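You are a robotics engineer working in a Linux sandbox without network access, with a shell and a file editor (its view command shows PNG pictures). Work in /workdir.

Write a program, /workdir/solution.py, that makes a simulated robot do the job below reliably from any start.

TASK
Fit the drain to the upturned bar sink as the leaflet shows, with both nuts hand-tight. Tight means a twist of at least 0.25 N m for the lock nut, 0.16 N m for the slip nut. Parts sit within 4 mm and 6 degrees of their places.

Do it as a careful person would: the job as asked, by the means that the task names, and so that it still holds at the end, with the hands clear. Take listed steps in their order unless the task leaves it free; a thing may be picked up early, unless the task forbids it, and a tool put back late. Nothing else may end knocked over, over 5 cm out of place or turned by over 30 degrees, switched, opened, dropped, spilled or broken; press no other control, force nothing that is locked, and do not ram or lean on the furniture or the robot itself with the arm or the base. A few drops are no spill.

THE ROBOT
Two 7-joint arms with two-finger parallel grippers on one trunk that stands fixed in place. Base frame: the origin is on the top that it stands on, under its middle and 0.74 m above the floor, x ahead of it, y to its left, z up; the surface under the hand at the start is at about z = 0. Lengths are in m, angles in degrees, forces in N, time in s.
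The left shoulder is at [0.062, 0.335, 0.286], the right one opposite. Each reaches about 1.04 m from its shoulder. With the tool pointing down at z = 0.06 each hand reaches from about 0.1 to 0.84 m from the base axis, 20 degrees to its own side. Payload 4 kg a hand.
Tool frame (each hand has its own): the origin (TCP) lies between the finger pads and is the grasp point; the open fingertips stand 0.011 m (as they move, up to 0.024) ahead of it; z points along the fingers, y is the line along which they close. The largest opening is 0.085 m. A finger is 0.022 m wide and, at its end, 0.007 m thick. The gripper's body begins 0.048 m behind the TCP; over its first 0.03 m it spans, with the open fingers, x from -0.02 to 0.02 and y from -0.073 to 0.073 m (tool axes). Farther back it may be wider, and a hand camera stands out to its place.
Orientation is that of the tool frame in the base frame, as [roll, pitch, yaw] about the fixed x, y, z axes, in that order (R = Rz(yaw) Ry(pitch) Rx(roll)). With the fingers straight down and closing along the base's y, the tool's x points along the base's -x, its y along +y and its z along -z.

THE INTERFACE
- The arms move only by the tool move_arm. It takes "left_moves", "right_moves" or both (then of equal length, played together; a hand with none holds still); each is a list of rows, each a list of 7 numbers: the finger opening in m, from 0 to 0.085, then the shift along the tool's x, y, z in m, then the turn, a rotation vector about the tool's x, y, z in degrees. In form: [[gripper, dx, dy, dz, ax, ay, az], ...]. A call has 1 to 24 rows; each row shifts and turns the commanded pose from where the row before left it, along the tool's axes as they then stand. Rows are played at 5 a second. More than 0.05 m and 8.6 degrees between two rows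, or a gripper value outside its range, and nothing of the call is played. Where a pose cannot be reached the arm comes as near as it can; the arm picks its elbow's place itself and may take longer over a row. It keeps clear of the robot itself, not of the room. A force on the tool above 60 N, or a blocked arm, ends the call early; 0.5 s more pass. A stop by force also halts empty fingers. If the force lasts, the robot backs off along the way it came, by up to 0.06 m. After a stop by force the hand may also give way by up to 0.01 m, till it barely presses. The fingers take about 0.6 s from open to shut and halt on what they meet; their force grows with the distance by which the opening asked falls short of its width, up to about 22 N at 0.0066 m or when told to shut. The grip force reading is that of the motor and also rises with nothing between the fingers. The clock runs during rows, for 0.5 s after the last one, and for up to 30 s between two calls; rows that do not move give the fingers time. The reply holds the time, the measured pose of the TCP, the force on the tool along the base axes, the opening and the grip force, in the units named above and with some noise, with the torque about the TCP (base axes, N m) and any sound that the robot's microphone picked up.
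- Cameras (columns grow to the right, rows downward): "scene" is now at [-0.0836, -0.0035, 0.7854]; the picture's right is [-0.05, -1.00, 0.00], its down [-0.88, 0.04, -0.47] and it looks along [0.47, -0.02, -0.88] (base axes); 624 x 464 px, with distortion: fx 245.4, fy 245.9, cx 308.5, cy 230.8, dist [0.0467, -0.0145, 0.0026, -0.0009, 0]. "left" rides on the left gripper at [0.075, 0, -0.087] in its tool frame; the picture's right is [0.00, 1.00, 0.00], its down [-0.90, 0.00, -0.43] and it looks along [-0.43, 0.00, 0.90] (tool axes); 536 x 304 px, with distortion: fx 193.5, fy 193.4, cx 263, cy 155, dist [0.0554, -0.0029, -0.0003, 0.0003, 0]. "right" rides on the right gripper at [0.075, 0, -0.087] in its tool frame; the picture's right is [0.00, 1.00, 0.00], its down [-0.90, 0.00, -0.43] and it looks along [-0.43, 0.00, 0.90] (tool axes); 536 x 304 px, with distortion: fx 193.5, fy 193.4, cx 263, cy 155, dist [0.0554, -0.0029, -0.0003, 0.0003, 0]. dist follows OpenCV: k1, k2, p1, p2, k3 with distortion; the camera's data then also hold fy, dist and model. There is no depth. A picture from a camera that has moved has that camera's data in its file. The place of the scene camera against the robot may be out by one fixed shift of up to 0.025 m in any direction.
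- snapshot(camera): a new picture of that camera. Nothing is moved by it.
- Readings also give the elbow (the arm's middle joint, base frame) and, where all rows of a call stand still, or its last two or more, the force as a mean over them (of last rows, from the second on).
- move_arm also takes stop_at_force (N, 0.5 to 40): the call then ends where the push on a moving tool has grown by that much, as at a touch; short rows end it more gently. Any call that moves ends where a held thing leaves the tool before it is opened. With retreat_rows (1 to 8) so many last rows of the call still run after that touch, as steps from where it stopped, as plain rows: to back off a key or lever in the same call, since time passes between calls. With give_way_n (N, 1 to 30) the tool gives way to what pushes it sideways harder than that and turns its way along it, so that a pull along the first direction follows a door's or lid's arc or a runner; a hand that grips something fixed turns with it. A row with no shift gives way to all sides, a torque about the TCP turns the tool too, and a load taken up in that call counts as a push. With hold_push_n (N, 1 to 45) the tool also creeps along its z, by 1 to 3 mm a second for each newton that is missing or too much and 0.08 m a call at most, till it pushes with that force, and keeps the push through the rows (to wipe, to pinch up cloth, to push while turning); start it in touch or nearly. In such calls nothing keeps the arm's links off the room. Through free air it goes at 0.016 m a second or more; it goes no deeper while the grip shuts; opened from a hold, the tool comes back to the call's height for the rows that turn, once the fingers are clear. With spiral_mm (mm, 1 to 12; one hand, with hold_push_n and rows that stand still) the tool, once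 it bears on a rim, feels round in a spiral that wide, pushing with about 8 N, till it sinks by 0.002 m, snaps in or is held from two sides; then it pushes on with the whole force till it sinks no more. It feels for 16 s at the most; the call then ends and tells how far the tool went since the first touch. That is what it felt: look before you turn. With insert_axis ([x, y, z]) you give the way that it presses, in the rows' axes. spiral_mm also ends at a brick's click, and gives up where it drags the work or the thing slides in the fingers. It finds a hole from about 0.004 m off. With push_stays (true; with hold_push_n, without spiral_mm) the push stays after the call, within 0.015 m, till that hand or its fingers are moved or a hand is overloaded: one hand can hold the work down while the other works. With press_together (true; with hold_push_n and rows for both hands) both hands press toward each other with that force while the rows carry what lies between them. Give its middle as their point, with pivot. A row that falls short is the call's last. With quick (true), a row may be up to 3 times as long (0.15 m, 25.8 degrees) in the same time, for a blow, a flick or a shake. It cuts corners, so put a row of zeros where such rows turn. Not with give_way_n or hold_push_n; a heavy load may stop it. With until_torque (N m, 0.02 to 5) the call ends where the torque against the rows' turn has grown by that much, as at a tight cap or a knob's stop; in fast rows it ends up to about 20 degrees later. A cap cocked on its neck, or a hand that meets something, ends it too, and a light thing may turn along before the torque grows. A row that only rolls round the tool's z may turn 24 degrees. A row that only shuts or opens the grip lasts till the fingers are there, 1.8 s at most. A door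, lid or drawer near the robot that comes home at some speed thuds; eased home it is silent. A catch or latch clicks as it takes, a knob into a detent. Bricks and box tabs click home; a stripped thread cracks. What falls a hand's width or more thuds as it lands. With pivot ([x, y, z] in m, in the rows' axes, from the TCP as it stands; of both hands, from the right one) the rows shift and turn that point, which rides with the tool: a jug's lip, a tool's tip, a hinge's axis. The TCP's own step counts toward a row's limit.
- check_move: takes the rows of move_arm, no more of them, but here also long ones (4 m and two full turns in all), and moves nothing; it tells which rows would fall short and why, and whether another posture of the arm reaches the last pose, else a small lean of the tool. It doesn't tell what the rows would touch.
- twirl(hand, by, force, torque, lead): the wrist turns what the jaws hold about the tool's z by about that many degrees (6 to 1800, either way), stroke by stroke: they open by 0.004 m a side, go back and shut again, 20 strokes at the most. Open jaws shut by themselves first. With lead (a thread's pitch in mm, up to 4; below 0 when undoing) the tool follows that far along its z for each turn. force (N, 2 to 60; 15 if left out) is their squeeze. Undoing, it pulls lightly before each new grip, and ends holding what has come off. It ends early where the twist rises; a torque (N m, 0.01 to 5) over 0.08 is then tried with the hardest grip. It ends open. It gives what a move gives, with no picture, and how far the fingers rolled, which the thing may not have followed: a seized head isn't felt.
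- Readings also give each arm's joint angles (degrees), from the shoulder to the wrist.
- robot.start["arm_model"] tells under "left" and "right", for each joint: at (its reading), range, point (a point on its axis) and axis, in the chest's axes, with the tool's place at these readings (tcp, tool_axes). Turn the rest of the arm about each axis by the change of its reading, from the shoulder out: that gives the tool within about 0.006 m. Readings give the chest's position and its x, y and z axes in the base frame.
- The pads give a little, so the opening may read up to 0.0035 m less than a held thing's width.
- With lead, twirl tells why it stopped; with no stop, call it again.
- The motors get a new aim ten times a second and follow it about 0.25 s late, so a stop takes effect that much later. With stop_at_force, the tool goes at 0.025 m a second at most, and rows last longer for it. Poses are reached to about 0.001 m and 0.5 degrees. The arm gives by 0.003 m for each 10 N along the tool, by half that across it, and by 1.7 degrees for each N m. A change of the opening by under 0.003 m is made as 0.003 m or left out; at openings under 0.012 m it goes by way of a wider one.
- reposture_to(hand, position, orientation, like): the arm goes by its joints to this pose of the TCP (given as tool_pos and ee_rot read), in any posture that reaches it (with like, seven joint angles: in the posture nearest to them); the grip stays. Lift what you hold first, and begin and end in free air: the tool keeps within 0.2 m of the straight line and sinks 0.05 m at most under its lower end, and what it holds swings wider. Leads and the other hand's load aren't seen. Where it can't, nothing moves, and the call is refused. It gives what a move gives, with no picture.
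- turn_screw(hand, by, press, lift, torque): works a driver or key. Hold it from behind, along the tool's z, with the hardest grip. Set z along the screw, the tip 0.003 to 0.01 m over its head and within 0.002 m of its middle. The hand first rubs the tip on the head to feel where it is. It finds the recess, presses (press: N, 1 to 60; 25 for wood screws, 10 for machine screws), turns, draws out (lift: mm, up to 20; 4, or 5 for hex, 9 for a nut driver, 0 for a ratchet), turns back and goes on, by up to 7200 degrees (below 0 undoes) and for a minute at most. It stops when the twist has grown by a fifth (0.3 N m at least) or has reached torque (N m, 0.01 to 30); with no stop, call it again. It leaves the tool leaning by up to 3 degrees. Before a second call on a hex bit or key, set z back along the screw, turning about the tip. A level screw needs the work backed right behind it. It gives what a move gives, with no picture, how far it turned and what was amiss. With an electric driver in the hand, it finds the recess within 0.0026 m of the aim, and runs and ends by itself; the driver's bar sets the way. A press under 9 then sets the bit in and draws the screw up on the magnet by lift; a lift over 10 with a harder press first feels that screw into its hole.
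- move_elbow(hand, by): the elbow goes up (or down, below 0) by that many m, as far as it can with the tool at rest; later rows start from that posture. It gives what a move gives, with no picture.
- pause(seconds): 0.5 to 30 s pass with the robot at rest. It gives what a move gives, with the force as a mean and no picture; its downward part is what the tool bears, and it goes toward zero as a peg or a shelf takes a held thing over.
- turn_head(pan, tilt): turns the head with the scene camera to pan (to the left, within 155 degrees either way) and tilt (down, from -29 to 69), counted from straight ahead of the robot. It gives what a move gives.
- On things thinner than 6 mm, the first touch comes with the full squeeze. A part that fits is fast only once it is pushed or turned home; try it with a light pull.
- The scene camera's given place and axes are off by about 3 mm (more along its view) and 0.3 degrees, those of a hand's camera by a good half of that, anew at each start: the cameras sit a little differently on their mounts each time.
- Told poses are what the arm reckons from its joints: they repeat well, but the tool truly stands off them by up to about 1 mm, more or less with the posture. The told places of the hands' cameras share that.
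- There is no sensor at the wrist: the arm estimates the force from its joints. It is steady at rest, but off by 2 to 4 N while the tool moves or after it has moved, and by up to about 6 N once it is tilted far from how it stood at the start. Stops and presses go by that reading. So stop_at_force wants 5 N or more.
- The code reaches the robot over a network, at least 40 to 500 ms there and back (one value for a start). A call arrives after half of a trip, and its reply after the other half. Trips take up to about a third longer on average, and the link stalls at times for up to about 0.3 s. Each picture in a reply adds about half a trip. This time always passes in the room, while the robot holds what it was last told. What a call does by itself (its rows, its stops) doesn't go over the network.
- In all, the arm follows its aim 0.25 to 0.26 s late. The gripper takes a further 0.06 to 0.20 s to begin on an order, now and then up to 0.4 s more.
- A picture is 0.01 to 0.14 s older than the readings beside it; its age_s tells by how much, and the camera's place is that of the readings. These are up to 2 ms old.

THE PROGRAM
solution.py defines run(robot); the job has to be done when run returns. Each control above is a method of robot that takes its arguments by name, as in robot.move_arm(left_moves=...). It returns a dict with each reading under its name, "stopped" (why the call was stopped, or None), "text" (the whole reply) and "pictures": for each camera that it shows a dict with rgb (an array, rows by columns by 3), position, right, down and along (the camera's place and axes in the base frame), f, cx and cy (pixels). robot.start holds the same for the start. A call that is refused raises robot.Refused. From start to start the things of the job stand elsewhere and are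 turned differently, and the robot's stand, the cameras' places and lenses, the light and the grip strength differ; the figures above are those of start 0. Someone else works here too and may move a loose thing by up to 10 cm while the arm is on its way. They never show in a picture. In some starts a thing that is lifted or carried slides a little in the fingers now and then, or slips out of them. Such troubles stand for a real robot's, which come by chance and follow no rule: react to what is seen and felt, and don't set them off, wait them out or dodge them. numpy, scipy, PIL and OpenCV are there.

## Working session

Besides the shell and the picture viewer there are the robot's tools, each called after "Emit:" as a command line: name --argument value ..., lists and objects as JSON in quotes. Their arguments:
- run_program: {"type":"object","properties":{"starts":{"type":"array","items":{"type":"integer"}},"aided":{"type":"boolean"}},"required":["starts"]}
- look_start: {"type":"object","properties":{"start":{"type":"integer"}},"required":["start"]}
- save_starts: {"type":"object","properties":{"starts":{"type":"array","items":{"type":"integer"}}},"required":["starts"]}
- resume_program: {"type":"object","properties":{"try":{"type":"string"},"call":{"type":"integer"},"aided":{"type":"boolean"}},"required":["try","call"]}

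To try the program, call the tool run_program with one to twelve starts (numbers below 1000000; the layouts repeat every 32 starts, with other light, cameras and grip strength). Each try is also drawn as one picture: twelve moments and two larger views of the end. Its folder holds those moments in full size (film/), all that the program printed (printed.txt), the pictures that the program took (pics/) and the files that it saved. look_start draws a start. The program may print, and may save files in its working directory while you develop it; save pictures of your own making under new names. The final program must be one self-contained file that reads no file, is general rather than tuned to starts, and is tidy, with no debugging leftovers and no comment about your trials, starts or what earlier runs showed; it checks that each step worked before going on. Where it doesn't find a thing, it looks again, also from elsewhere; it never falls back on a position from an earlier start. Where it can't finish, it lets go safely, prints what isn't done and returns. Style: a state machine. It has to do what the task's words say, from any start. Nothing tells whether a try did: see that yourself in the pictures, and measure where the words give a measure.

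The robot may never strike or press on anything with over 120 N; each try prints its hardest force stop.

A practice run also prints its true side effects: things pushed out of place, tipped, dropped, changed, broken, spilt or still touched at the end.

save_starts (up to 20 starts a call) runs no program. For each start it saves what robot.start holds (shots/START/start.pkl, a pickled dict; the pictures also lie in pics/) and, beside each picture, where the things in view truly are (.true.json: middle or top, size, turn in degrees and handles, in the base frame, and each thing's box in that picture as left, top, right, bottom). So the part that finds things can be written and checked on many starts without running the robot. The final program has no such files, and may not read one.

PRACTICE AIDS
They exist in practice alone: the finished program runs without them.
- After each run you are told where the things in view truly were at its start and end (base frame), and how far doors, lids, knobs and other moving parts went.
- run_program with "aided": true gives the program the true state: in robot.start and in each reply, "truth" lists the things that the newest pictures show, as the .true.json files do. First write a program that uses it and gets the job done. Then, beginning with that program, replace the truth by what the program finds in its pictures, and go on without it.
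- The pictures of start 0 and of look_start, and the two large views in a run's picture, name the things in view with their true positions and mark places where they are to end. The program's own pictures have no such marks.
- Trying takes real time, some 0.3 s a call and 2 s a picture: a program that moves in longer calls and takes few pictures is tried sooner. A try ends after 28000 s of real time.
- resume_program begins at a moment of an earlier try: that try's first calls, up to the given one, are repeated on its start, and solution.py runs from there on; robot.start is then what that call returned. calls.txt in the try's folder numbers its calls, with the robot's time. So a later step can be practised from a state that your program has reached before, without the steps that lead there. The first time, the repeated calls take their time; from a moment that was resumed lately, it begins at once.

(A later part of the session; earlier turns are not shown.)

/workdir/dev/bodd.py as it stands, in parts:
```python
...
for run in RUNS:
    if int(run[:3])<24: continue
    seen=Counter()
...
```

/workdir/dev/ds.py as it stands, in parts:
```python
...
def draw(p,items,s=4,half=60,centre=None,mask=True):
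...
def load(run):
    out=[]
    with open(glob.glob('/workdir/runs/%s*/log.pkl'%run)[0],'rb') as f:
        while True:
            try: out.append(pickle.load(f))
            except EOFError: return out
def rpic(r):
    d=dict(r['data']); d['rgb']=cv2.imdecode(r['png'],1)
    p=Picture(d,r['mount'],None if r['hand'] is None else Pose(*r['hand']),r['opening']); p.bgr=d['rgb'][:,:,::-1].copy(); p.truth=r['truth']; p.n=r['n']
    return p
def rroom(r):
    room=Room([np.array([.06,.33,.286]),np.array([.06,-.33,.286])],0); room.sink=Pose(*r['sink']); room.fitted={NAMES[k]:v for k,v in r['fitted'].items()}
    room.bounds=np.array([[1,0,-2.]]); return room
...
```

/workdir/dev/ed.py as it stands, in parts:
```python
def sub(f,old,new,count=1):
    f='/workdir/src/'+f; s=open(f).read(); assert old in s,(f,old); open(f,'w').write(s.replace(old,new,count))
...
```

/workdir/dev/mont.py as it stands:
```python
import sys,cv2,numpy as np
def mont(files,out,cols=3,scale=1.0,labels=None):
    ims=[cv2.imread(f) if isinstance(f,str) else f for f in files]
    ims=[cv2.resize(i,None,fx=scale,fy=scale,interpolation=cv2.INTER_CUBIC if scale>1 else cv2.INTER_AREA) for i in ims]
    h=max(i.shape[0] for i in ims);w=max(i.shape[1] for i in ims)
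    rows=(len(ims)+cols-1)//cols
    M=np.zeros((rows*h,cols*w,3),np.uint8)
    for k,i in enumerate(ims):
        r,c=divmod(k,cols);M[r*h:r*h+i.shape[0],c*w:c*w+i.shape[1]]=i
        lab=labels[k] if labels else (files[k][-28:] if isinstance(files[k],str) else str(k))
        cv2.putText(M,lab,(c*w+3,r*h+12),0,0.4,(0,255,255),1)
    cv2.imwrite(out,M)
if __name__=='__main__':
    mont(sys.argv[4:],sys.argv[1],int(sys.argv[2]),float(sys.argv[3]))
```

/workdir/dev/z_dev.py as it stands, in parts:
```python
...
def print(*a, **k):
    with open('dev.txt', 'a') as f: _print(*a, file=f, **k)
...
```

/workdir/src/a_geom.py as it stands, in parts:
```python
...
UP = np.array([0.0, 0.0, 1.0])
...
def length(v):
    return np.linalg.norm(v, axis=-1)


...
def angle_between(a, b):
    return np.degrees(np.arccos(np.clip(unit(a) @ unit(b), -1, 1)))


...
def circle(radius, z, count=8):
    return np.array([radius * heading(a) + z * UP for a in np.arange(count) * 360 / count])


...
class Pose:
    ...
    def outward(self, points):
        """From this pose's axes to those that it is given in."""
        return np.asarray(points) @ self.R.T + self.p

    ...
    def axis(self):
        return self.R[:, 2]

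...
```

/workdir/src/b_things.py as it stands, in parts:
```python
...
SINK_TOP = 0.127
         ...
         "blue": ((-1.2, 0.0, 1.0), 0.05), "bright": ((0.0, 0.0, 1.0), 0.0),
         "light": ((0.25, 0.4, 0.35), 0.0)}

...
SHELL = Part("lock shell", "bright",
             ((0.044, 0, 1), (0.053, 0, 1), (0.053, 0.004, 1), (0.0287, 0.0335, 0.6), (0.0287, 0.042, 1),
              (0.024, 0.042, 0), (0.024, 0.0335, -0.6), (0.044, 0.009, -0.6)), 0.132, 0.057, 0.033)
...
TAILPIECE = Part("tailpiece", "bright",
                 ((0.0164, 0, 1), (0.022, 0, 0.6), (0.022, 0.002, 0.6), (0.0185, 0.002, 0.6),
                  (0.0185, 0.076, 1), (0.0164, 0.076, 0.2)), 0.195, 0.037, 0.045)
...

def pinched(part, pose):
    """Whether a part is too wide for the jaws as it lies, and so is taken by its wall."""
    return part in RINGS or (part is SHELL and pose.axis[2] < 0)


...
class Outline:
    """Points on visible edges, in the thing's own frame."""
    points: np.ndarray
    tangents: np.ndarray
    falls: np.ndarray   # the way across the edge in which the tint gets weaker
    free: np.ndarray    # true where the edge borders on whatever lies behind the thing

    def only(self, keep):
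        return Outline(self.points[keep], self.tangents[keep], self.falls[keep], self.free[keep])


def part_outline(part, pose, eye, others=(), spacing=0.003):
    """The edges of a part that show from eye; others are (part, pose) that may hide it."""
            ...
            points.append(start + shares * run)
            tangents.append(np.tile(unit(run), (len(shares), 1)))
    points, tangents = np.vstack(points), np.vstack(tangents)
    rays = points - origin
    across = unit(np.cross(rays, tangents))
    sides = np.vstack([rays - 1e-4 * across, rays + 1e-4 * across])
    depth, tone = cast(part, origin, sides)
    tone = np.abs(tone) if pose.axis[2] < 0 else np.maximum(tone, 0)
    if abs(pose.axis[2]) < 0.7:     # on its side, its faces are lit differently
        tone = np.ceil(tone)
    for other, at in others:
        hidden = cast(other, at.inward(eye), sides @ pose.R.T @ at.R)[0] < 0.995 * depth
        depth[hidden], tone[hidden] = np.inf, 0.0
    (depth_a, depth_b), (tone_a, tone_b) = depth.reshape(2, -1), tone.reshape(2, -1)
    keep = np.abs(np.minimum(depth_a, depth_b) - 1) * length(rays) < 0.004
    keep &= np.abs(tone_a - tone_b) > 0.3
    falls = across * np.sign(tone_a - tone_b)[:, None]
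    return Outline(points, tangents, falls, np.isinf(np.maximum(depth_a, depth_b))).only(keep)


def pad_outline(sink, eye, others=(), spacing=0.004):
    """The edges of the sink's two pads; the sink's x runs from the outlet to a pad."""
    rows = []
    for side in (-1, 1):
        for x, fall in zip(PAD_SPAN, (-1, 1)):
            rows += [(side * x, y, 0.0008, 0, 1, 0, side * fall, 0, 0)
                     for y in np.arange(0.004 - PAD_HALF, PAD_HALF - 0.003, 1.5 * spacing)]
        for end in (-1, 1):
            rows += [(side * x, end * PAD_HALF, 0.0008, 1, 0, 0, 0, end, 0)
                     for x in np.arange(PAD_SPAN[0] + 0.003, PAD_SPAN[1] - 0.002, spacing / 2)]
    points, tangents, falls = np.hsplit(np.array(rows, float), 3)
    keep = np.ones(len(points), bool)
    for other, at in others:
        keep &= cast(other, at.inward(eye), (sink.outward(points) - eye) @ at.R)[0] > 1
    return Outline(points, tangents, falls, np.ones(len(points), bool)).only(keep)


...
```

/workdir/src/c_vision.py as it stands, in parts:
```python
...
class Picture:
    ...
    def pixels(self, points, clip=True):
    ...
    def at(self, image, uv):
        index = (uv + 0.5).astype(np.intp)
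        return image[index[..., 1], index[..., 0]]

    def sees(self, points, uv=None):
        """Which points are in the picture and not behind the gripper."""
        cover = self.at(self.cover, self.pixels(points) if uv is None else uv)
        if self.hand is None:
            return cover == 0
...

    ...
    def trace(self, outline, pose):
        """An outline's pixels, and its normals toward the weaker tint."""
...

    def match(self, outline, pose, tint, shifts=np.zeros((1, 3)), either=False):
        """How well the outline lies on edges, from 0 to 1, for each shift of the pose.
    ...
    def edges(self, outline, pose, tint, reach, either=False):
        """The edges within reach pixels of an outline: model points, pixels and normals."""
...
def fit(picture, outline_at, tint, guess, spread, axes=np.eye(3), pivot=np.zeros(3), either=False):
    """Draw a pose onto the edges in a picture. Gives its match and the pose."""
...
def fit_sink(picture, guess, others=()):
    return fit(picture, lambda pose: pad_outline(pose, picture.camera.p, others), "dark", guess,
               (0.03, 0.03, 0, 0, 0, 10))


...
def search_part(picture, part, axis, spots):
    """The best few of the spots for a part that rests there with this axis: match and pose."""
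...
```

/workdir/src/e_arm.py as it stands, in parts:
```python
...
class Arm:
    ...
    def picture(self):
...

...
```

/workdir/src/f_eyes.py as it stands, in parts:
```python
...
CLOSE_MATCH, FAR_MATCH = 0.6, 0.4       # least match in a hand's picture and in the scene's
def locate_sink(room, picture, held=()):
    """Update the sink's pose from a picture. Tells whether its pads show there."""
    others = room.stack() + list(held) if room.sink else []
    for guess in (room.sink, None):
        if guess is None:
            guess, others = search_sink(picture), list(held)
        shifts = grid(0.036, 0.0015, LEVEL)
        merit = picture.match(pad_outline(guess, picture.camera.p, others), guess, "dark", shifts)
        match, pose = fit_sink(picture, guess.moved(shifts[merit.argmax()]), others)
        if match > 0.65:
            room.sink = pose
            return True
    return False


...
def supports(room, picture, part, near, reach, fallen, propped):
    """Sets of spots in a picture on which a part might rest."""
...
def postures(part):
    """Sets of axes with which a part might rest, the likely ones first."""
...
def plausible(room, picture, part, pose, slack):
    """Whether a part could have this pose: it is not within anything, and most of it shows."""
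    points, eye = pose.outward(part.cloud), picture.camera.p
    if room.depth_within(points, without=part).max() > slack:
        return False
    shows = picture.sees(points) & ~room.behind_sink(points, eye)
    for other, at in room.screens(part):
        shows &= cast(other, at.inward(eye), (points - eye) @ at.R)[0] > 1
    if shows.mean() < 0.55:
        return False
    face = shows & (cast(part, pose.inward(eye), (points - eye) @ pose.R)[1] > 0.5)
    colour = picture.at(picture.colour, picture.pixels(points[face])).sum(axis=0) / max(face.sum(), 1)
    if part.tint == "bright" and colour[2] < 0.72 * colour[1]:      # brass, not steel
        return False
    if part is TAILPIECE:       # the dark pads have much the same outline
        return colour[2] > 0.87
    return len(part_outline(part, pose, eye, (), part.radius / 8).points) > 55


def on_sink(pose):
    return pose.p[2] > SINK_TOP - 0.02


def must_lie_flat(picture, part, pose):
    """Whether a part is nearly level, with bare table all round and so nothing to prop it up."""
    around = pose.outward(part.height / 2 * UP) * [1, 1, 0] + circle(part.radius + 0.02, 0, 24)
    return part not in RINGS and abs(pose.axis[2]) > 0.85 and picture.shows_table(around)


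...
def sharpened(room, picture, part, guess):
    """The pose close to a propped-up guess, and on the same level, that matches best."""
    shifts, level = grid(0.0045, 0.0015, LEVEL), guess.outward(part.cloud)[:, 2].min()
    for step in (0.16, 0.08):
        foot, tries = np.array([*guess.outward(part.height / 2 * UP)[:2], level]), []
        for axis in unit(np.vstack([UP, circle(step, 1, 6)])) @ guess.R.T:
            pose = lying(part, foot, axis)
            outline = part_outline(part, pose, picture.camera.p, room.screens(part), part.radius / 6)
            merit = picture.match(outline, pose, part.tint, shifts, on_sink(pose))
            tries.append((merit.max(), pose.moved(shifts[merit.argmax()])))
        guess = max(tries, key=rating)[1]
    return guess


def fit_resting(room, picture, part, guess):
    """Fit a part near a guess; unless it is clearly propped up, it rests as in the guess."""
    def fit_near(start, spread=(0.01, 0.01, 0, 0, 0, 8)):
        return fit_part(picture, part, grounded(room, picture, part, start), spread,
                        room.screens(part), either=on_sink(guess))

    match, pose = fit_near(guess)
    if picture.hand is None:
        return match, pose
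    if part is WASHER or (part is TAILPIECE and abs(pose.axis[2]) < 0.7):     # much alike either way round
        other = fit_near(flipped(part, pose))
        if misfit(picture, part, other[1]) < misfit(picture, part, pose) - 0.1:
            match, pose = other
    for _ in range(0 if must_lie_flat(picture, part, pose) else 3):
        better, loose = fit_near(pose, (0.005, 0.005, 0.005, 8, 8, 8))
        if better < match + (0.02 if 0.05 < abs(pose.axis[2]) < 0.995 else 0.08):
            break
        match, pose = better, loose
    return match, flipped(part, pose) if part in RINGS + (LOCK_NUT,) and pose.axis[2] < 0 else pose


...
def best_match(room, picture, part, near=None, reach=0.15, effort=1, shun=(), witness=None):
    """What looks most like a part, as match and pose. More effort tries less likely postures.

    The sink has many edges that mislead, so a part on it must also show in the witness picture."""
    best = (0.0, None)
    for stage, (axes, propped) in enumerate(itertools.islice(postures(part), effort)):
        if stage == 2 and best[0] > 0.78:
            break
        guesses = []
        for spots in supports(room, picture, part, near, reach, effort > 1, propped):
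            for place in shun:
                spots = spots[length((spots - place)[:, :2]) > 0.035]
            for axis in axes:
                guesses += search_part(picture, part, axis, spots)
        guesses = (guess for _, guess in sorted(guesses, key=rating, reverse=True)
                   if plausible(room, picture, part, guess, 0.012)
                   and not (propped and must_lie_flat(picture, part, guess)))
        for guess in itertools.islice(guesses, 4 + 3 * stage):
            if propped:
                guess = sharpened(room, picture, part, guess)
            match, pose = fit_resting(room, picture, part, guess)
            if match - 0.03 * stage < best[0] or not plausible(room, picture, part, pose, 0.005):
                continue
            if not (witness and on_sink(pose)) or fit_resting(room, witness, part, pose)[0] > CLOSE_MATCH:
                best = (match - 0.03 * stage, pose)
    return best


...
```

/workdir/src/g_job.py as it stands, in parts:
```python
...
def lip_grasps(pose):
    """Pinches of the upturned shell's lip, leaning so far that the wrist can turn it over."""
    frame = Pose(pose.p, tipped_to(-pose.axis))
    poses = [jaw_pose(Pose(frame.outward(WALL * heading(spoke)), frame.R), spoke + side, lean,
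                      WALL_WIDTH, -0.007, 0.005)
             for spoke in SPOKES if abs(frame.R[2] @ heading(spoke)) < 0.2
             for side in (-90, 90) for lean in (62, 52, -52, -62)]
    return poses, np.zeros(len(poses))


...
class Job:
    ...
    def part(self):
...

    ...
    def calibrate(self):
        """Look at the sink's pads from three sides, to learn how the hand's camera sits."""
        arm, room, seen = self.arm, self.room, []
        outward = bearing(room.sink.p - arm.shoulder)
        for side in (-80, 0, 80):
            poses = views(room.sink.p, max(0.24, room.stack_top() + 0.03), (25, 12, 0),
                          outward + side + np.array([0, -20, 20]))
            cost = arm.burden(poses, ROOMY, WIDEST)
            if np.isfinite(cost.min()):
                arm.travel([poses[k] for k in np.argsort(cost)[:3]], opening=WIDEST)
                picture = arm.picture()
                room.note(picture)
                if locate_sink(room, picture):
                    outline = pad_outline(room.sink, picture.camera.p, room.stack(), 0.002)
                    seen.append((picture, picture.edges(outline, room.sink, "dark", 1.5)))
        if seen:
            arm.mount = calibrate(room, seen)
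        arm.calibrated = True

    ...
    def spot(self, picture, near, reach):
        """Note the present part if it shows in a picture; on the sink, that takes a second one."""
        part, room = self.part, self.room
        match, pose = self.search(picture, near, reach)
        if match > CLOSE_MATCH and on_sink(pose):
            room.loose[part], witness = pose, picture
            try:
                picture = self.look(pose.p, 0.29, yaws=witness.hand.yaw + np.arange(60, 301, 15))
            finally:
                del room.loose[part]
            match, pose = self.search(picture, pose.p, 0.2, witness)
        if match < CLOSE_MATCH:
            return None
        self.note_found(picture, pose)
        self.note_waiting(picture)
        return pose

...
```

View /workdir/dev/m.png

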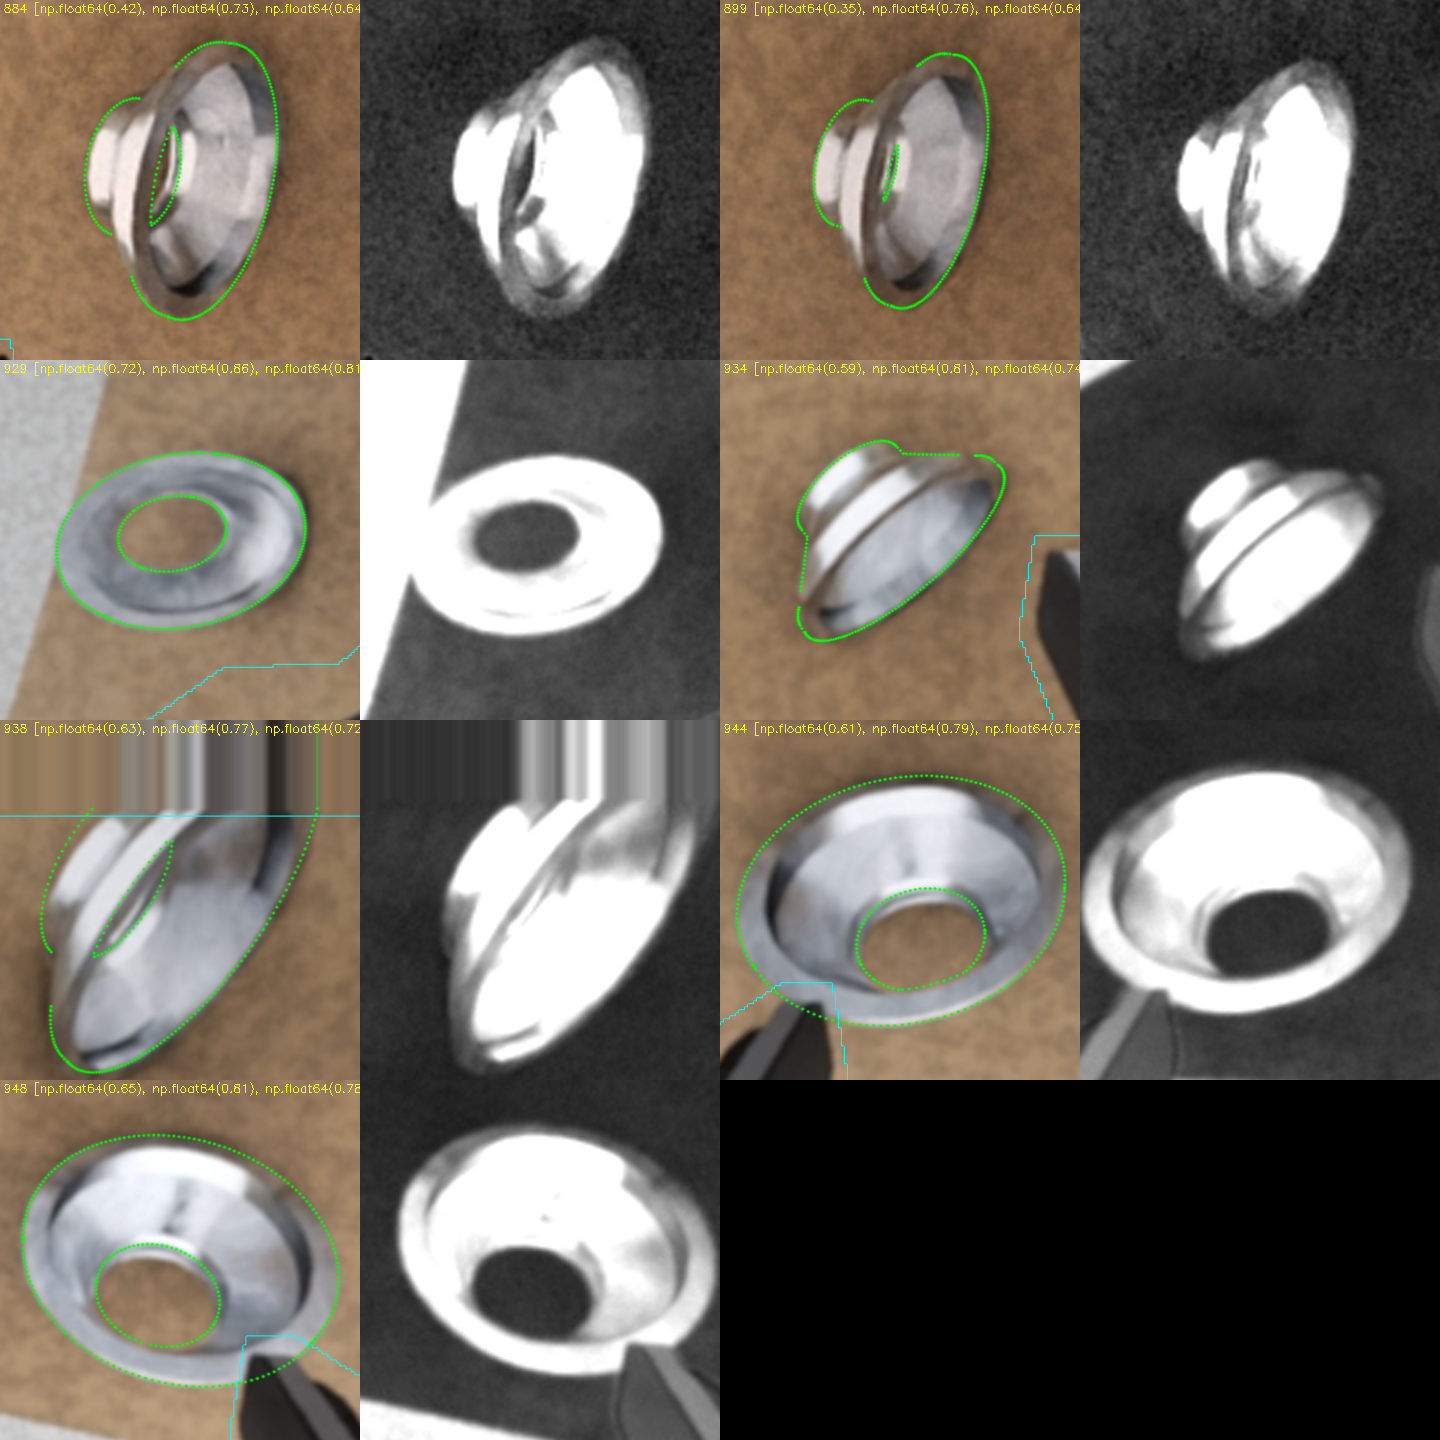

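```bash
cd /workdir/dev; cat ed.py; cp -r ../src /tmp/src_before_steel; grep -n "tint" ../src/*.py | grep -v "^../src/b_things.py.*Part(" | cut -c1-150; grep -ln "\.match(\|\.edges(\|fit(" *.py
```

```text
def sub(f,old,new,count=1):
    f='/workdir/src/'+f; s=open(f).read(); assert old in s,(f,old); open(f,'w').write(s.replace(old,new,count))
def between(f,a,b,new):
    f='/workdir/src/'+f; s=open(f).read(); i=s.index(a); j=s.index(b,i) if b else len(s); open(f,'w').write(s[:i]+new+s[j:])
../src/b_things.py:24:    tint: str
../src/b_things.py:118:    falls: np.ndarray   # the way across the edge in which the tint gets weaker
../src/c_vision.py:88:    def tinted(self, tint):
../src/c_vision.py:89:        return self.colour @ np.array(TINTS[tint][0], np.float32)
../src/c_vision.py:91:    def slope(self, tint):
../src/c_vision.py:92:        """Per pixel, the way in which the tint falls off: a vector of length 0 to 1."""
../src/c_vision.py:93:        if tint not in self.slopes:
../src/c_vision.py:94:            field = cv2.GaussianBlur(np.maximum(self.tinted(tint), TINTS[tint][1]), (0, 0), 0.8)
../src/c_vision.py:96:            weak = 0.05 if tint in ("bright", "dark", "light") else 0.02
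../src/c_vision.py:97:            self.slopes[tint] = fall / np.hypot(length(fall), weak)[..., None]
../src/c_vision.py:98:        return self.slopes[tint]
../src/c_vision.py:101:        """An outline's pixels, and its normals toward the weaker tint."""
../src/c_vision.py:107:    def match(self, outline, pose, tint, shifts=np.zeros((1, 3)), either=False):
../src/c_vision.py:116:        for name, own in ((tint, outline.free), ("light", ~outline.free)):
../src/c_vision.py:122:    def edges(self, outline, pose, tint, reach, either=False):
../src/c_vision.py:129:            ndimage.map_coordinates(cv2.GaussianBlur(self.tinted(name), (0, 0), 0.6),
../src/c_vision.py:131:            for name in (tint, "light")))
../src/c_vision.py:164:def fit(picture, outline_at, tint, guess, spread, axes=np.eye(3), pivot=np.zeros(3), either=False):
../src/c_vision.py:168:        edges = picture.edges(outline_at(pose), pose, tint, reach, either)
../src/c_vision.py:171:    return picture.match(outline_at(pose), pose, tint, either=either)[0], pose
../src/c_vision.py:176:               part.tint, guess, spread, axes, part.height / 2 * UP, either)
../src/c_vision.py:182:    misses = np.abs(edge_misses(picture, pose, picture.edges(outline, pose, part.tint, 3)))
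../src/c_vision.py:197:    flat = cv2.remap(np.minimum(picture.tinted("bright"), 1.6), uv[..., 0], uv[..., 1],
../src/c_vision.py:235:        merit[here] = picture.match(outline, pose, part.tint, spots[here] - middle, either)
../src/f_eyes.py:80:    if part.tint == "bright" and colour[2] < 0.72 * colour[1]:      # brass, not steel
../src/f_eyes.py:117:            merit = picture.match(outline, pose, part.tint, shifts, on_sink(pose))
../src/f_eyes.py:190:        merit = picture.match(outline, guess, part.tint, slides, True) - 0.004 * abs(pitch)
../src/f_eyes.py:223:    flat = cv2.remap(np.log(picture.tinted("light")), uv[..., 0], uv[..., 1], cv2.INTER_LINEAR)
bheld.py
bwash.py
cal.py
calpad.py
t.py
```

```bash
cd /workdir/dev; export OMP_NUM_THREADS=1 OPENBLAS_NUM_THREADS=1; cat > e.py <<'E'
from ed import *
sub('b_things.py','''         "light": ((0.25, 0.4, 0.35), 0.0)}''','''         "light": ((0.25, 0.4, 0.35), 0.0), "grey": ((-0.6, 0.0, 1.0), 0.0)}''')
sub('b_things.py','''def pinched(part, pose):''','''def on_side(pose):
    return abs(pose.axis[2]) < 0.7


def on_sink(pose):
    return pose.p[2] > SINK_TOP - 0.02


def pinched(part, pose):''')
sub('f_eyes.py','''def on_sink(pose):
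    return pose.p[2] > SINK_TOP - 0.02


''','')
sub('b_things.py','''    free: np.ndarray    # true where the edge borders on whatever lies behind the thing
''','''    free: np.ndarray    # true where the edge borders on whatever lies behind the thing
    tint: str           # that sets the thing off from what lies behind it
''')
sub('b_things.py','''self.falls[keep], self.free[keep])''','''self.falls[keep], self.free[keep], self.tint)''')
sub('b_things.py','''    if abs(pose.axis[2]) < 0.7:     # on its side, its faces are lit differently
        tone = np.ceil(tone)
''','''    tint = part.tint
    if on_side(pose):       # its faces are lit differently, and steel mirrors the table
        tone, tint = np.ceil(tone), "grey" if tint == "bright" and not on_sink(pose) else tint
''')
sub('b_things.py','''np.isinf(np.maximum(depth_a, depth_b))).only(keep)''','''np.isinf(np.maximum(depth_a, depth_b)), tint).only(keep)''')
sub('b_things.py','''np.ones(len(points), bool)).only(keep)''','''np.ones(len(points), bool), "dark").only(keep)''')
sub('c_vision.py','def match(self, outline, pose, tint, shifts','def match(self, outline, pose, shifts')
sub('c_vision.py','for name, own in ((tint, outline.free)','for name, own in ((outline.tint, outline.free)')
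sub('c_vision.py','def edges(self, outline, pose, tint, reach','def edges(self, outline, pose, reach')
sub('c_vision.py','for name in (tint, "light")))','for name in (outline.tint, "light")))')
sub('c_vision.py','def fit(picture, outline_at, tint, guess','def fit(picture, outline_at, guess')
sub('c_vision.py','outline_at(pose), pose, tint, reach','outline_at(pose), pose, reach')
sub('c_vision.py','outline_at(pose), pose, tint, either','outline_at(pose), pose, either')
sub('c_vision.py','               part.tint, guess, spread','               guess, spread')
sub('c_vision.py','picture.edges(outline, pose, part.tint, 3)','picture.edges(outline, pose, 3)')
sub('c_vision.py','others), "dark", guess,','others), guess,')
sub('c_vision.py','picture.match(outline, pose, part.tint, spots','picture.match(outline, pose, spots')
sub('f_eyes.py','others), guess, "dark", shifts)','others), guess, shifts)')
sub('f_eyes.py','picture.match(outline, pose, part.tint, shifts','picture.match(outline, pose, shifts')
sub('f_eyes.py','picture.match(outline, guess, part.tint, slides','picture.match(outline, guess, slides')
sub('g_job.py','room.sink, "dark", 1.5)','room.sink, 1.5)')
sub('f_eyes.py','(part is TAILPIECE and abs(pose.axis[2]) < 0.7):     # much','(part is TAILPIECE and on_side(pose)):      # much')
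sub('g_job.py','for lean in (62, 52, -52, -62)]','for lean in (62, 52)]')
E
python3 e.py; cat > t.py <<'E'
from ds import *
from multiprocessing import Pool
recs=[(run,r) for run in('044_start7','045_start1') for r in load(run) if r['sink'] is not None and r['state'] in('find','check') and not r['load']]
def one(a):
    run,r=a;p=rpic(r);room=rroom(r);room.lifted.add(SHELL);room.fitted.pop(SHELL,None)
    if r['hand'] is None: m,pose=best_match(room,p,SHELL,None,0.15,2)
    else:
        g=p.camera.p+p.camera.R[:,2]*0.29
        m,pose=best_match(room,p,SHELL,g,0.22,3)
    t=r['truth'].get('lock shell')
    if pose is None: return run[:3],r['n'],0
    c=pose.outward(.021*UP); around=c*[1,1,0]+circle(SHELL.radius+0.02,0,24)
    o=part_outline(SHELL,pose,p.camera.p);o=o.only(o.free&p.sees(pose.outward(o.points)));uv,nn=p.trace(o,pose)
    out=np.mean(p.at(p.table,np.clip(uv+4*nn,0,p.size-1)));ins=np.mean(p.at(p.table,np.clip(uv-4*nn,0,p.size-1)))
    return run[:3],r['n'],round(float(m),2),'scene' if r['hand'] is None else 'hand','TRUE' if t and length(c-t['centre'])<0.025 else 'vis' if t and p.sees(np.array(t['centre'])+circle(.05,0)).mean()>.7 else '-',round(angle_between(pose.axis,UP)),round(c[2],2),'out %.2f in %.2f ring %.2f'%(out,ins,np.mean(p.sees(around)&p.at(p.table,p.pixels(around))))
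if __name__=='__main__':
    print(len(recs))
    with Pool(2) as P: R=P.map(one,recs,1)
    for x in R:
        if x[2]>0.55 or (len(x)>3 and x[4]!='-'): print(*x)
E
time python3 t.py
```

```text
173
Still running in the background as job /tmp/bash_jobs.1000/06b150a8086d (pid 9974).
```

```bash
cat /tmp/bash_jobs.1000/06b150a8086d/stdout /tmp/bash_jobs.1000/06b150a8086d/stderr
```

```text
173
044 8 0.93 scene TRUE 180 0.02 out 0.64 in 0.05 ring 0.71
044 10 0.9 scene TRUE 180 0.02 out 0.64 in 0.01 ring 0.71
044 14 0.84 scene TRUE 180 0.02 out 0.72 in 0.00 ring 0.67
044 19 0.61 hand vis 126 0.16 out 0.27 in 0.40 ring 0.00
044 23 0.58 hand - 124 0.17 out 0.22 in 0.00 ring 0.00
044 27 0.59 hand - 128 0.16 out 0.00 in 0.19 ring 0.00
044 34 0.57 hand - 126 0.16 out 0.00 in 0.00 ring 0.33
044 39 0.89 scene TRUE 180 0.02 out 0.83 in 0.08 ring 0.67
044 44 0.61 hand - 125 0.04 out 0.48 in 0.06 ring 0.33
044 51 0.63 hand vis 126 0.16 out 0.19 in 0.58 ring 0.00
044 55 0.63 hand - 84 0.07 out 0.63 in 0.00 ring 0.42
044 65 0.66 hand - 124 0.16 out 0.45 in 0.01 ring 0.00
044 70 0.57 hand - 126 0.16 out 0.20 in 0.00 ring 0.00
044 77 0.89 scene TRUE 180 0.02 out 0.82 in 0.09 ring 0.67
044 79 0.89 scene TRUE 180 0.02 out 0.64 in 0.00 ring 0.67
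044 85 0.81 hand TRUE 180 0.02 out 0.58 in 0.00 ring 0.67
044 94 0.82 hand TRUE 180 0.02 out 0.62 in 0.00 ring 0.62
044 116 0.85 hand - 180 0.02 out 0.62 in 0.00 ring 0.75
044 136 0.83 hand TRUE 180 0.02 out 0.99 in 0.00 ring 1.00
044 146 0.79 hand TRUE 180 0.02 out 0.68 in 0.00 ring 0.62
044 154 0.82 hand TRUE 180 0.02 out 0.69 in 0.00 ring 0.62
044 161 0.81 scene TRUE 180 0.02 out 0.60 in 0.00 ring 0.71
044 163 0.66 scene vis 126 0.03 out 0.14 in 0.00 ring 0.21
044 172 0.59 hand - 117 0.18 out 0.48 in 0.01 ring 0.00
044 182 0.57 hand vis 126 0.16 out 0.42 in 0.00 ring 0.00
044 190 0.6 hand - 120 0.04 out 0.67 in 0.12 ring 0.79
044 192 0.89 scene TRUE 180 0.02 out 0.70 in 0.01 ring 0.71
044 196 0.58 hand - 126 0.04 out 0.54 in 0.00 ring 0.25
044 202 0.9 scene TRUE 180 0.02 out 0.66 in 0.02 ring 0.71
044 213 0.6 hand - 126 0.16 out 0.21 in 0.56 ring 0.00
044 217 0.61 hand vis 126 0.16 out 0.44 in 0.01 ring 0.00
044 221 0.81 hand vis 19 0.06 out 0.93 in 0.00 ring 0.71
044 226 0.76 hand TRUE 180 0.02 out 0.58 in 0.00 ring 0.62
044 234 0.85 hand TRUE 180 0.02 out 0.65 in 0.00 ring 0.58
044 251 0.37 hand vis 51 0.07 out 0.83 in 0.48 ring 0.42
044 259 0.45 hand vis 28 0.17 out 0.00 in 0.00 ring 0.38
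044 280 0.59 hand - 134 0.03 out 0.43 in 0.00 ring 0.71
044 305 0.61 hand - 128 0.04 out 0.22 in 0.00 ring 0.12
044 314 0.56 hand - 126 0.03 out 0.48 in 0.07 ring 0.67
044 318 0.65 scene vis 126 0.04 out 0.57 in 0.04 ring 0.33
044 320 0.9 scene TRUE 180 0.02 out 0.63 in 0.00 ring 0.71
044 326 0.82 hand TRUE 180 0.02 out 0.68 in 0.00 ring 0.67
044 342 0.56 scene - 126 0.03 out 0.25 in 0.00 ring 0.08
044 344 0.91 scene TRUE 180 0.02 out 0.80 in 0.02 ring 0.71
044 382 0.9 scene TRUE 180 0.02 out 0.77 in 0.04 ring 0.71
044 384 0.77 scene TRUE 180 0.02 out 0.59 in 0.00 ring 0.54
044 391 0.9 hand TRUE 180 0.02 out 0.85 in 0.00 ring 0.71
044 396 0.87 scene TRUE 180 0.02 out 0.58 in 0.01 ring 0.71
044 419 0.77 scene TRUE 180 0.02 out 0.57 in 0.00 ring 0.54
044 431 0.53 hand vis 126 0.04 out 0.55 in 0.00 ring 0.67
044 443 0.58 hand vis 126 0.16 out 0.38 in 0.00 ring 0.00
044 470 0.57 hand - 130 0.03 out 0.38 in 0.00 ring 0.71
044 491 0.63 hand - 126 0.04 out 0.69 in 0.00 ring 0.71
044 504 0.77 scene TRUE 180 0.02 out 0.56 in 0.00 ring 0.54
044 506 0.85 scene TRUE 180 0.02 out 0.67 in 0.00 ring 0.71
044 516 0.89 hand TRUE 180 0.02 out 0.66 in 0.00 ring 0.62
044 527 0.91 scene TRUE 180 0.02 out 0.68 in 0.04 ring 0.71
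044 532 0.63 hand - 126 0.03 out 0.39 in 0.00 ring 0.71
044 538 0.81 scene TRUE 180 0.02 out 0.53 in 0.00 ring 0.54
044 544 0.83 hand TRUE 180 0.02 out 0.62 in 0.00 ring 0.62
044 548 0.69 hand vis 126 0.16 out 0.23 in 0.54 ring 0.04
044 552 0.58 hand - 72 0.22 out 0.01 in 0.00 ring 0.00
044 608 0.61 hand - 61 0.08 out 0.63 in 0.00 ring 0.21
044 617 0.79 hand TRUE 180 0.02 out 0.75 in 0.00 ring 0.67
044 637 0.58 hand - 56 0.07 out 0.49 in 0.10 ring 0.33
044 647 0.88 hand TRUE 180 0.02 out 0.62 in 0.00 ring 0.67
044 655 0.6 hand TRUE 126 0.03 out 0.28 in 0.00 ring 0.50
044 672 0.56 hand - 81 0.18 out 0.00 in 0.00 ring 0.46
044 676 0.8 hand TRUE 180 0.02 out 0.57 in 0.00 ring 0.50
044 696 0.47 hand vis 28 0.17 out 0.00 in 0.00 ring 0.29
044 708 0.57 hand - 126 0.16 out 0.00 in 0.00 ring 0.42
044 795 0.57 hand - 132 0.17 out 0.43 in 0.44 ring 0.00
044 825 0.81 scene TRUE 180 0.02 out 0.56 in 0.00 ring 0.54
044 827 0.85 scene TRUE 180 0.02 out 0.61 in 0.00 ring 0.71
044 837 0.88 hand TRUE 180 0.02 out 0.67 in 0.00 ring 0.62
044 849 0.86 hand TRUE 180 0.02 out 0.63 in 0.00 ring 0.62
044 884 0.54 hand TRUE 123 0.03 out 0.90 in 0.16 ring 0.92
044 891 0.85 scene TRUE 126 0.04 out 0.91 in 0.00 ring 0.79
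044 893 0.83 scene TRUE 126 0.03 out 1.00 in 0.09 ring 0.83
044 899 0.73 hand TRUE 119 0.03 out 1.00 in 0.23 ring 0.96
044 906 0.88 scene TRUE 126 0.04 out 1.00 in 0.05 ring 0.79
044 916 0.84 scene TRUE 126 0.03 out 1.00 in 0.01 ring 0.79
044 929 0.58 hand vis 126 0.16 out 0.20 in 0.00 ring 0.00
044 934 0.5 hand TRUE 126 0.03 out 1.00 in 0.27 ring 1.00
044 938 0.76 hand TRUE 124 0.03 out 0.70 in 0.00 ring 0.67
044 965 0.88 hand TRUE 0 0.02 out 0.84 in 0.00 ring 1.00
044 1000 0.61 hand vis 127 0.16 out 0.17 in 0.05 ring 0.00
045 8 0.58 scene vis 126 0.03 out 0.54 in 0.00 ring 0.71
045 10 0.72 scene vis 126 0.04 out 0.00 in 0.00 ring 0.00
045 16 0.71 hand TRUE 46 0.18 out 0.10 in 0.00 ring 0.00
045 20 0.73 hand TRUE 46 0.18 out 0.11 in 0.00 ring 0.00
045 24 0.73 hand TRUE 46 0.18 out 0.12 in 0.00 ring 0.00
045 38 0.63 scene vis 126 0.04 out 0.00 in 0.00 ring 0.00
045 43 0.75 hand TRUE 48 0.18 out 0.00 in 0.00 ring 0.00
045 47 0.65 hand TRUE 43 0.18 out 0.08 in 0.00 ring 0.00
045 52 0.56 hand TRUE 42 0.18 out 0.41 in 0.02 ring 0.00
045 59 0.62 hand - 131 0.03 out 0.51 in 0.00 ring 0.58
045 64 0.64 scene vis 126 0.03 out 0.64 in 0.00 ring 0.25
045 70 0.57 hand - 126 0.16 out 0.42 in 0.00 ring 0.00
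045 74 0.55 hand vis 126 0.16 out 0.36 in 0.39 ring 0.00
045 125 0.67 hand - 126 0.16 out 0.00 in 0.00 ring 0.42
045 129 0.69 hand TRUE 40 0.18 out 0.00 in 0.00 ring 0.00
045 183 0.67 hand - 121 0.04 out 0.45 in 0.00 ring 0.21
045 263 0.63 hand TRUE 40 0.18 out 0.25 in 0.01 ring 0.00
045 268 0.77 hand TRUE 47 0.18 out 0.00 in 0.00 ring 0.00
045 353 0.81 hand TRUE 0 0.02 out 0.85 in 0.00 ring 1.00
045 382 0.54 hand vis 123 0.16 out 0.48 in 0.48 ring 0.00

real	16m45.105s
user	31m43.145s
sys	0m0.700s
```

```bash
cd /workdir/dev; export OMP_NUM_THREADS=1 OPENBLAS_NUM_THREADS=1; cat > e.py <<'E'
from ed import *
sub('c_vision.py','''    def match(self, outline, pose, shifts''','''    def amid_table(self, outline, pose):
        """Whether bare table shows along most of an outline."""
        uv, normals = self.trace(outline.only(outline.free & self.sees(pose.outward(outline.points))), pose)
        return self.at(self.table, np.clip(uv + 4 * normals, 0, self.size - 1)).sum() > 0.6 * len(uv)

    def match(self, outline, pose, shifts''')
sub('f_eyes.py','''    return len(part_outline(part, pose, eye, (), part.radius / 8).points) > 55
''','''    outline = part_outline(part, pose, eye, (), part.radius / 8)
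    if part is SHELL and on_side(pose) and pose.axis[2] < 0.2:      # a plain shape, that much else has
        return picture.amid_table(outline, pose)
    return len(outline.points) > 55
''')
sub('f_eyes.py','''def must_lie_flat(''','''def doubtful(pose):
    """Whether a sighting needs a second one: the sink's edges mislead, and so do odd postures."""
    return on_sink(pose) or abs(pose.axis[2]) < 0.9


def must_lie_flat(''')
sub('f_eyes.py','''    The sink has many edges that mislead, so a part on it must also show in the witness picture."""''','''    A doubtful pose must also show in the witness picture."""''')
sub('f_eyes.py','''            if propped:
                guess = sharpened(''','''            if propped or (part is SHELL and on_side(guess)):
                guess = sharpened(''')
sub('f_eyes.py','if not (witness and on_sink(pose))','if not (witness and doubtful(pose))')
sub('f_eyes.py','"""The pose close to a propped-up guess,','"""The pose close to a tilted guess,')
sub('g_job.py','in a picture; on the sink, that takes a second one."""','in a picture, and in a second one if there is doubt."""')
sub('g_job.py','if match > CLOSE_MATCH and on_sink(pose):','if match > CLOSE_MATCH and doubtful(pose):')
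E
python3 e.py; sed -i 's/^def one/recs=[(a,r) for a,r in recs if r["n"] in ({19,44,51,55,163,190,217,221,305,318,491,532,608,655,884,899,929,934,938,891} if a<"045" else {8,10,16,47,52,64,74,125,183,263})]\ndef one/; s/if x\[2\]>0.55 or/if 1 or/' t.py; time python3 t.py
```

```text
30
044 19 0.5 hand vis 34 0.23 out 0.36 in 0.50 ring 0.00
044 44 0.52 hand - 63 0.07 out 0.79 in 0.00 ring 0.50
044 51 0.54 hand vis 75 0.18 out 0.22 in 0.47 ring 0.00
044 55 0.73 hand - 125 0.04 out 0.99 in 0.03 ring 0.54
044 163 0.92 scene TRUE 180 0.02 out 0.62 in 0.00 ring 0.67
044 190 0.72 hand - 114 0.04 out 0.72 in 0.01 ring 0.79
044 217 0.55 hand vis 56 0.2 out 0.00 in 0.00 ring 0.00
044 221 0.81 hand vis 19 0.06 out 0.93 in 0.00 ring 0.71
044 305 0.32 hand - 55 0.06 out 0.09 in 0.00 ring 0.42
044 318 0.7 scene vis 114 0.04 out 0.65 in 0.02 ring 0.67
044 491 0.65 hand - 133 0.03 out 0.69 in 0.00 ring 0.71
044 532 0.58 hand - 50 0.18 out 0.00 in 0.00 ring 0.04
044 608 0.64 hand - 115 0.04 out 0.70 in 0.09 ring 0.79
044 655 0.56 hand - 73 0.06 out 0.51 in 0.07 ring 0.71
044 884 0.69 hand TRUE 121 0.04 out 0.94 in 0.17 ring 0.88
044 891 0.89 scene TRUE 122 0.04 out 0.90 in 0.00 ring 0.79
044 899 0.72 hand TRUE 115 0.04 out 1.00 in 0.32 ring 0.92
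044 929 0.51 hand vis 9 0.22 out 0.00 in 0.00 ring 0.00
044 934 0.79 hand TRUE 120 0.03 out 1.00 in 0.20 ring 1.00
044 938 0.81 hand TRUE 121 0.04 out 0.71 in 0.00 ring 0.67
045 8 0.61 scene vis 130 0.04 out 0.73 in 0.00 ring 0.54
045 10 0.57 scene vis 134 0.04 out 0.67 in 0.00 ring 0.75
045 16 0.71 hand TRUE 46 0.18 out 0.10 in 0.00 ring 0.00
045 47 0.65 hand TRUE 43 0.18 out 0.08 in 0.00 ring 0.00
045 52 0.56 hand TRUE 42 0.18 out 0.41 in 0.02 ring 0.00
045 64 0.66 scene vis 134 0.04 out 0.68 in 0.00 ring 0.25
045 74 0.52 hand TRUE 67 0.18 out 0.00 in 0.00 ring 0.00
045 125 0.59 hand - 77 0.18 out 0.00 in 0.00 ring 0.46
045 183 0.65 hand - 124 0.03 out 0.93 in 0.12 ring 0.71
045 263 0.63 hand TRUE 40 0.18 out 0.25 in 0.01 ring 0.00
real	2m8.363s
user	4m6.562s
sys	0m0.241s
```

```bash
cd /workdir/dev; export OMP_NUM_THREADS=1 OPENBLAS_NUM_THREADS=1; python3 - <<'E'
from ed import *
sub('f_eyes.py','abs(pose.axis[2]) < 0.9\n','abs(pose.axis[2]) < 0.97\n')
E
sed -i 's/if int(run\[:3\])<24: continue/if int(run[:3])<24 or run[:3] in("044","045"): continue/' bodd.py; time python3 bodd.py c b
```

```text
025_start2 129 tailpiece washer 9 0.05 | 0.7 51.3 48 8.6 -> 0.7 51.3 48 7.1
026_start2 163 rubber gasket 9 0.01 | 0.96 11.5 0 4.5 -> 0.96 11.5 0 4.5
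032_start11 80 rubber gasket 11 0.01 | 0.97 10.5 0 4.3 -> 0.97 10.5 0 5.6
032_start11 154 friction ring 73 0.05 | 0.0 None None 4.6 -> 0.0 None None 5.3
032_start11 158 friction ring 73 0.05 | 0.0 None None 2.3 -> 0.0 None None 2.5
032_start4 210 friction ring 9 0.01 | 0.9 11.5 0 2.4 -> 0.9 11.5 0 2.8
032_start4 239 friction ring 9 0.01 | 0.73 13.6 0 3.4 -> 0.73 13.6 0 4.0
032_start4 609 friction ring 152 0.02 | 0.08 43.9 81 2.8 -> 0.08 43.9 81 2.9
037_start12 50 tailpiece 92 0.02 | 0.52 42.3 88 9.8 -> 0.78 1.7 93 3.6
037_start12 433 tailpiece 92 0.02 | 0.78 28.2 90 1.1 -> 0.81 30.8 90 1.2
038_start12 102 tailpiece 92 0.02 | 0.87 15.9 61 5.4 -> 0.87 15.9 61 7.1
038_start12 106 tailpiece 92 0.02 | 0.73 7.6 90 4.6 -> 0.86 15.9 61 6.2
038_start12 198 tailpiece 92 0.02 | 0.76 9.4 69 7.2 -> 0.77 8.9 70 9.5
042_start29 180 tailpiece 92 0.02 | 0.5 52.9 57 10.5 -> 0.53 50.1 56 12.6
043_start1 146 friction ring 13 0.01 | 0.97 8.5 13 3.8 -> 0.97 8.5 13 4.2
043_start1 201 lock shell 44 0.18 | 0.7 2.8 44 4.2 -> 0.39 96.2 133 9.4
043_start1 205 lock shell 44 0.18 | 0.75 1.4 46 2.8 -> 0.55 53.4 73 5.9
043_start2 80 rubber gasket 8 0.01 | 0.96 10.5 0 4.4 -> 0.96 10.5 0 5.3
043_start2 134 friction ring 10 0.01 | 0.98 8.6 10 4.4 -> 0.98 8.6 10 5.0
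rubber gasket 18 ok 15 wrong 3 time 6.5 neg []
friction ring 28 ok 21 wrong 4 time 6.8 neg [0.0, 0.0, 0.0]
lock shell 3 ok 1 wrong 0 time 7.7 neg [0.59, 0.55, 0.51, 0.5, 0.48, 0.47]
lock nut 5 ok 5 wrong 0 time 7.4 neg [0.68, 0.65, 0.63, 0.6, 0.6, 0.59, 0.59, 0.58]
tailpiece washer 7 ok 6 wrong 1 time 1.3 neg [0.0, 0.0, 0.0, 0.0]
tailpiece 24 ok 19 wrong 4 time 4.0 neg [0.71, 0.68, 0.63]
slip nut 0 ok 0 wrong 0 time 0.0 neg [0.53, 0.5, 0.5]
real	5m38.900s
user	10m35.611s
sys	0m0.632s
```

```bash
cd /workdir/dev; export OMP_NUM_THREADS=1 OPENBLAS_NUM_THREADS=1; cat > t.py <<'E'
from ds import *
import ds
L={r['n']:r for r in load('043_start1')}
ims=[];labs=[]
for n in (201,205):
    r=L[n];p=rpic(r);room=rroom(r);room.lifted.add(SHELL);room.fitted.pop(SHELL,None)
    c=np.array(r['truth']['lock shell']['centre'])
    G=[]
    axes=list(postures(SHELL))[2][0]
    for spots in supports(room,p,SHELL,c,0.15,True,True):
        for a in axes: G+=search_part(p,SHELL,a,spots)
    G.sort(key=rating,reverse=True);k=0
    for m,g in G:
        if plausible(room,p,SHELL,g,0.012) and not must_lie_flat(p,SHELL,g):
            k+=1;e=length(g.outward(.021*UP)-c)
            if k<=10 or e<0.015: 
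                s=sharpened(room,p,SHELL,g);mm,pose=fit_resting(room,p,SHELL,s)
                print(n,k,'%.2f'%m,round(angle_between(g.axis,UP)),'err %.0f'%(1000*e),'-> %.2f'%mm,round(angle_between(pose.axis,UP)),plausible(room,p,SHELL,pose,0.005))
            if k>60:break
    m,pose=best_match(room,p,SHELL,c,0.15,3)
    ims.append(draw(p,[(part_outline(SHELL,pose,p.camera.p,(),0.002),pose)],3,110,p.pixels(c),mask=True));labs.append('%d %.2f t%.0f'%(n,m,angle_between(pose.axis,UP)))
mont(ims,'m.png',2,1,labs)
E
python3 t.py
```

```text
201 1 0.59 56 err 115 -> 0.52 69 False
201 2 0.54 56 err 99 -> 0.37 54 False
201 3 0.54 56 err 99 -> 0.50 59 False
201 4 0.52 72 err 91 -> 0.45 70 False
201 5 0.51 40 err 88 -> 0.41 44 True
201 6 0.51 56 err 87 -> 0.50 56 False
201 7 0.51 56 err 99 -> 0.44 60 False
201 8 0.50 56 err 90 -> 0.47 58 False
201 9 0.49 72 err 68 -> 0.43 70 False
201 10 0.49 40 err 32 -> 0.45 38 False
201 13 0.48 40 err 14 -> 0.76 44 True
201 55 0.44 56 err 8 -> 0.46 59 False
205 1 0.61 56 err 88 -> 0.59 63 True
205 2 0.60 72 err 53 -> 0.61 73 True
205 3 0.60 56 err 104 -> 0.58 57 True
205 4 0.60 72 err 77 -> 0.58 67 False
205 5 0.59 56 err 86 -> 0.55 63 False
205 6 0.59 72 err 85 -> 0.56 77 False
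205 7 0.56 72 err 135 -> 0.55 63 False
205 8 0.56 72 err 59 -> 0.53 78 False
205 9 0.56 72 err 76 -> 0.62 83 False
205 10 0.56 72 err 48 -> 0.58 68 True
205 21 0.54 56 err 8 -> 0.82 48 True
205 37 0.51 56 err 12 -> 0.57 47 True
205 38 0.51 40 err 2 -> 0.81 46 True
```

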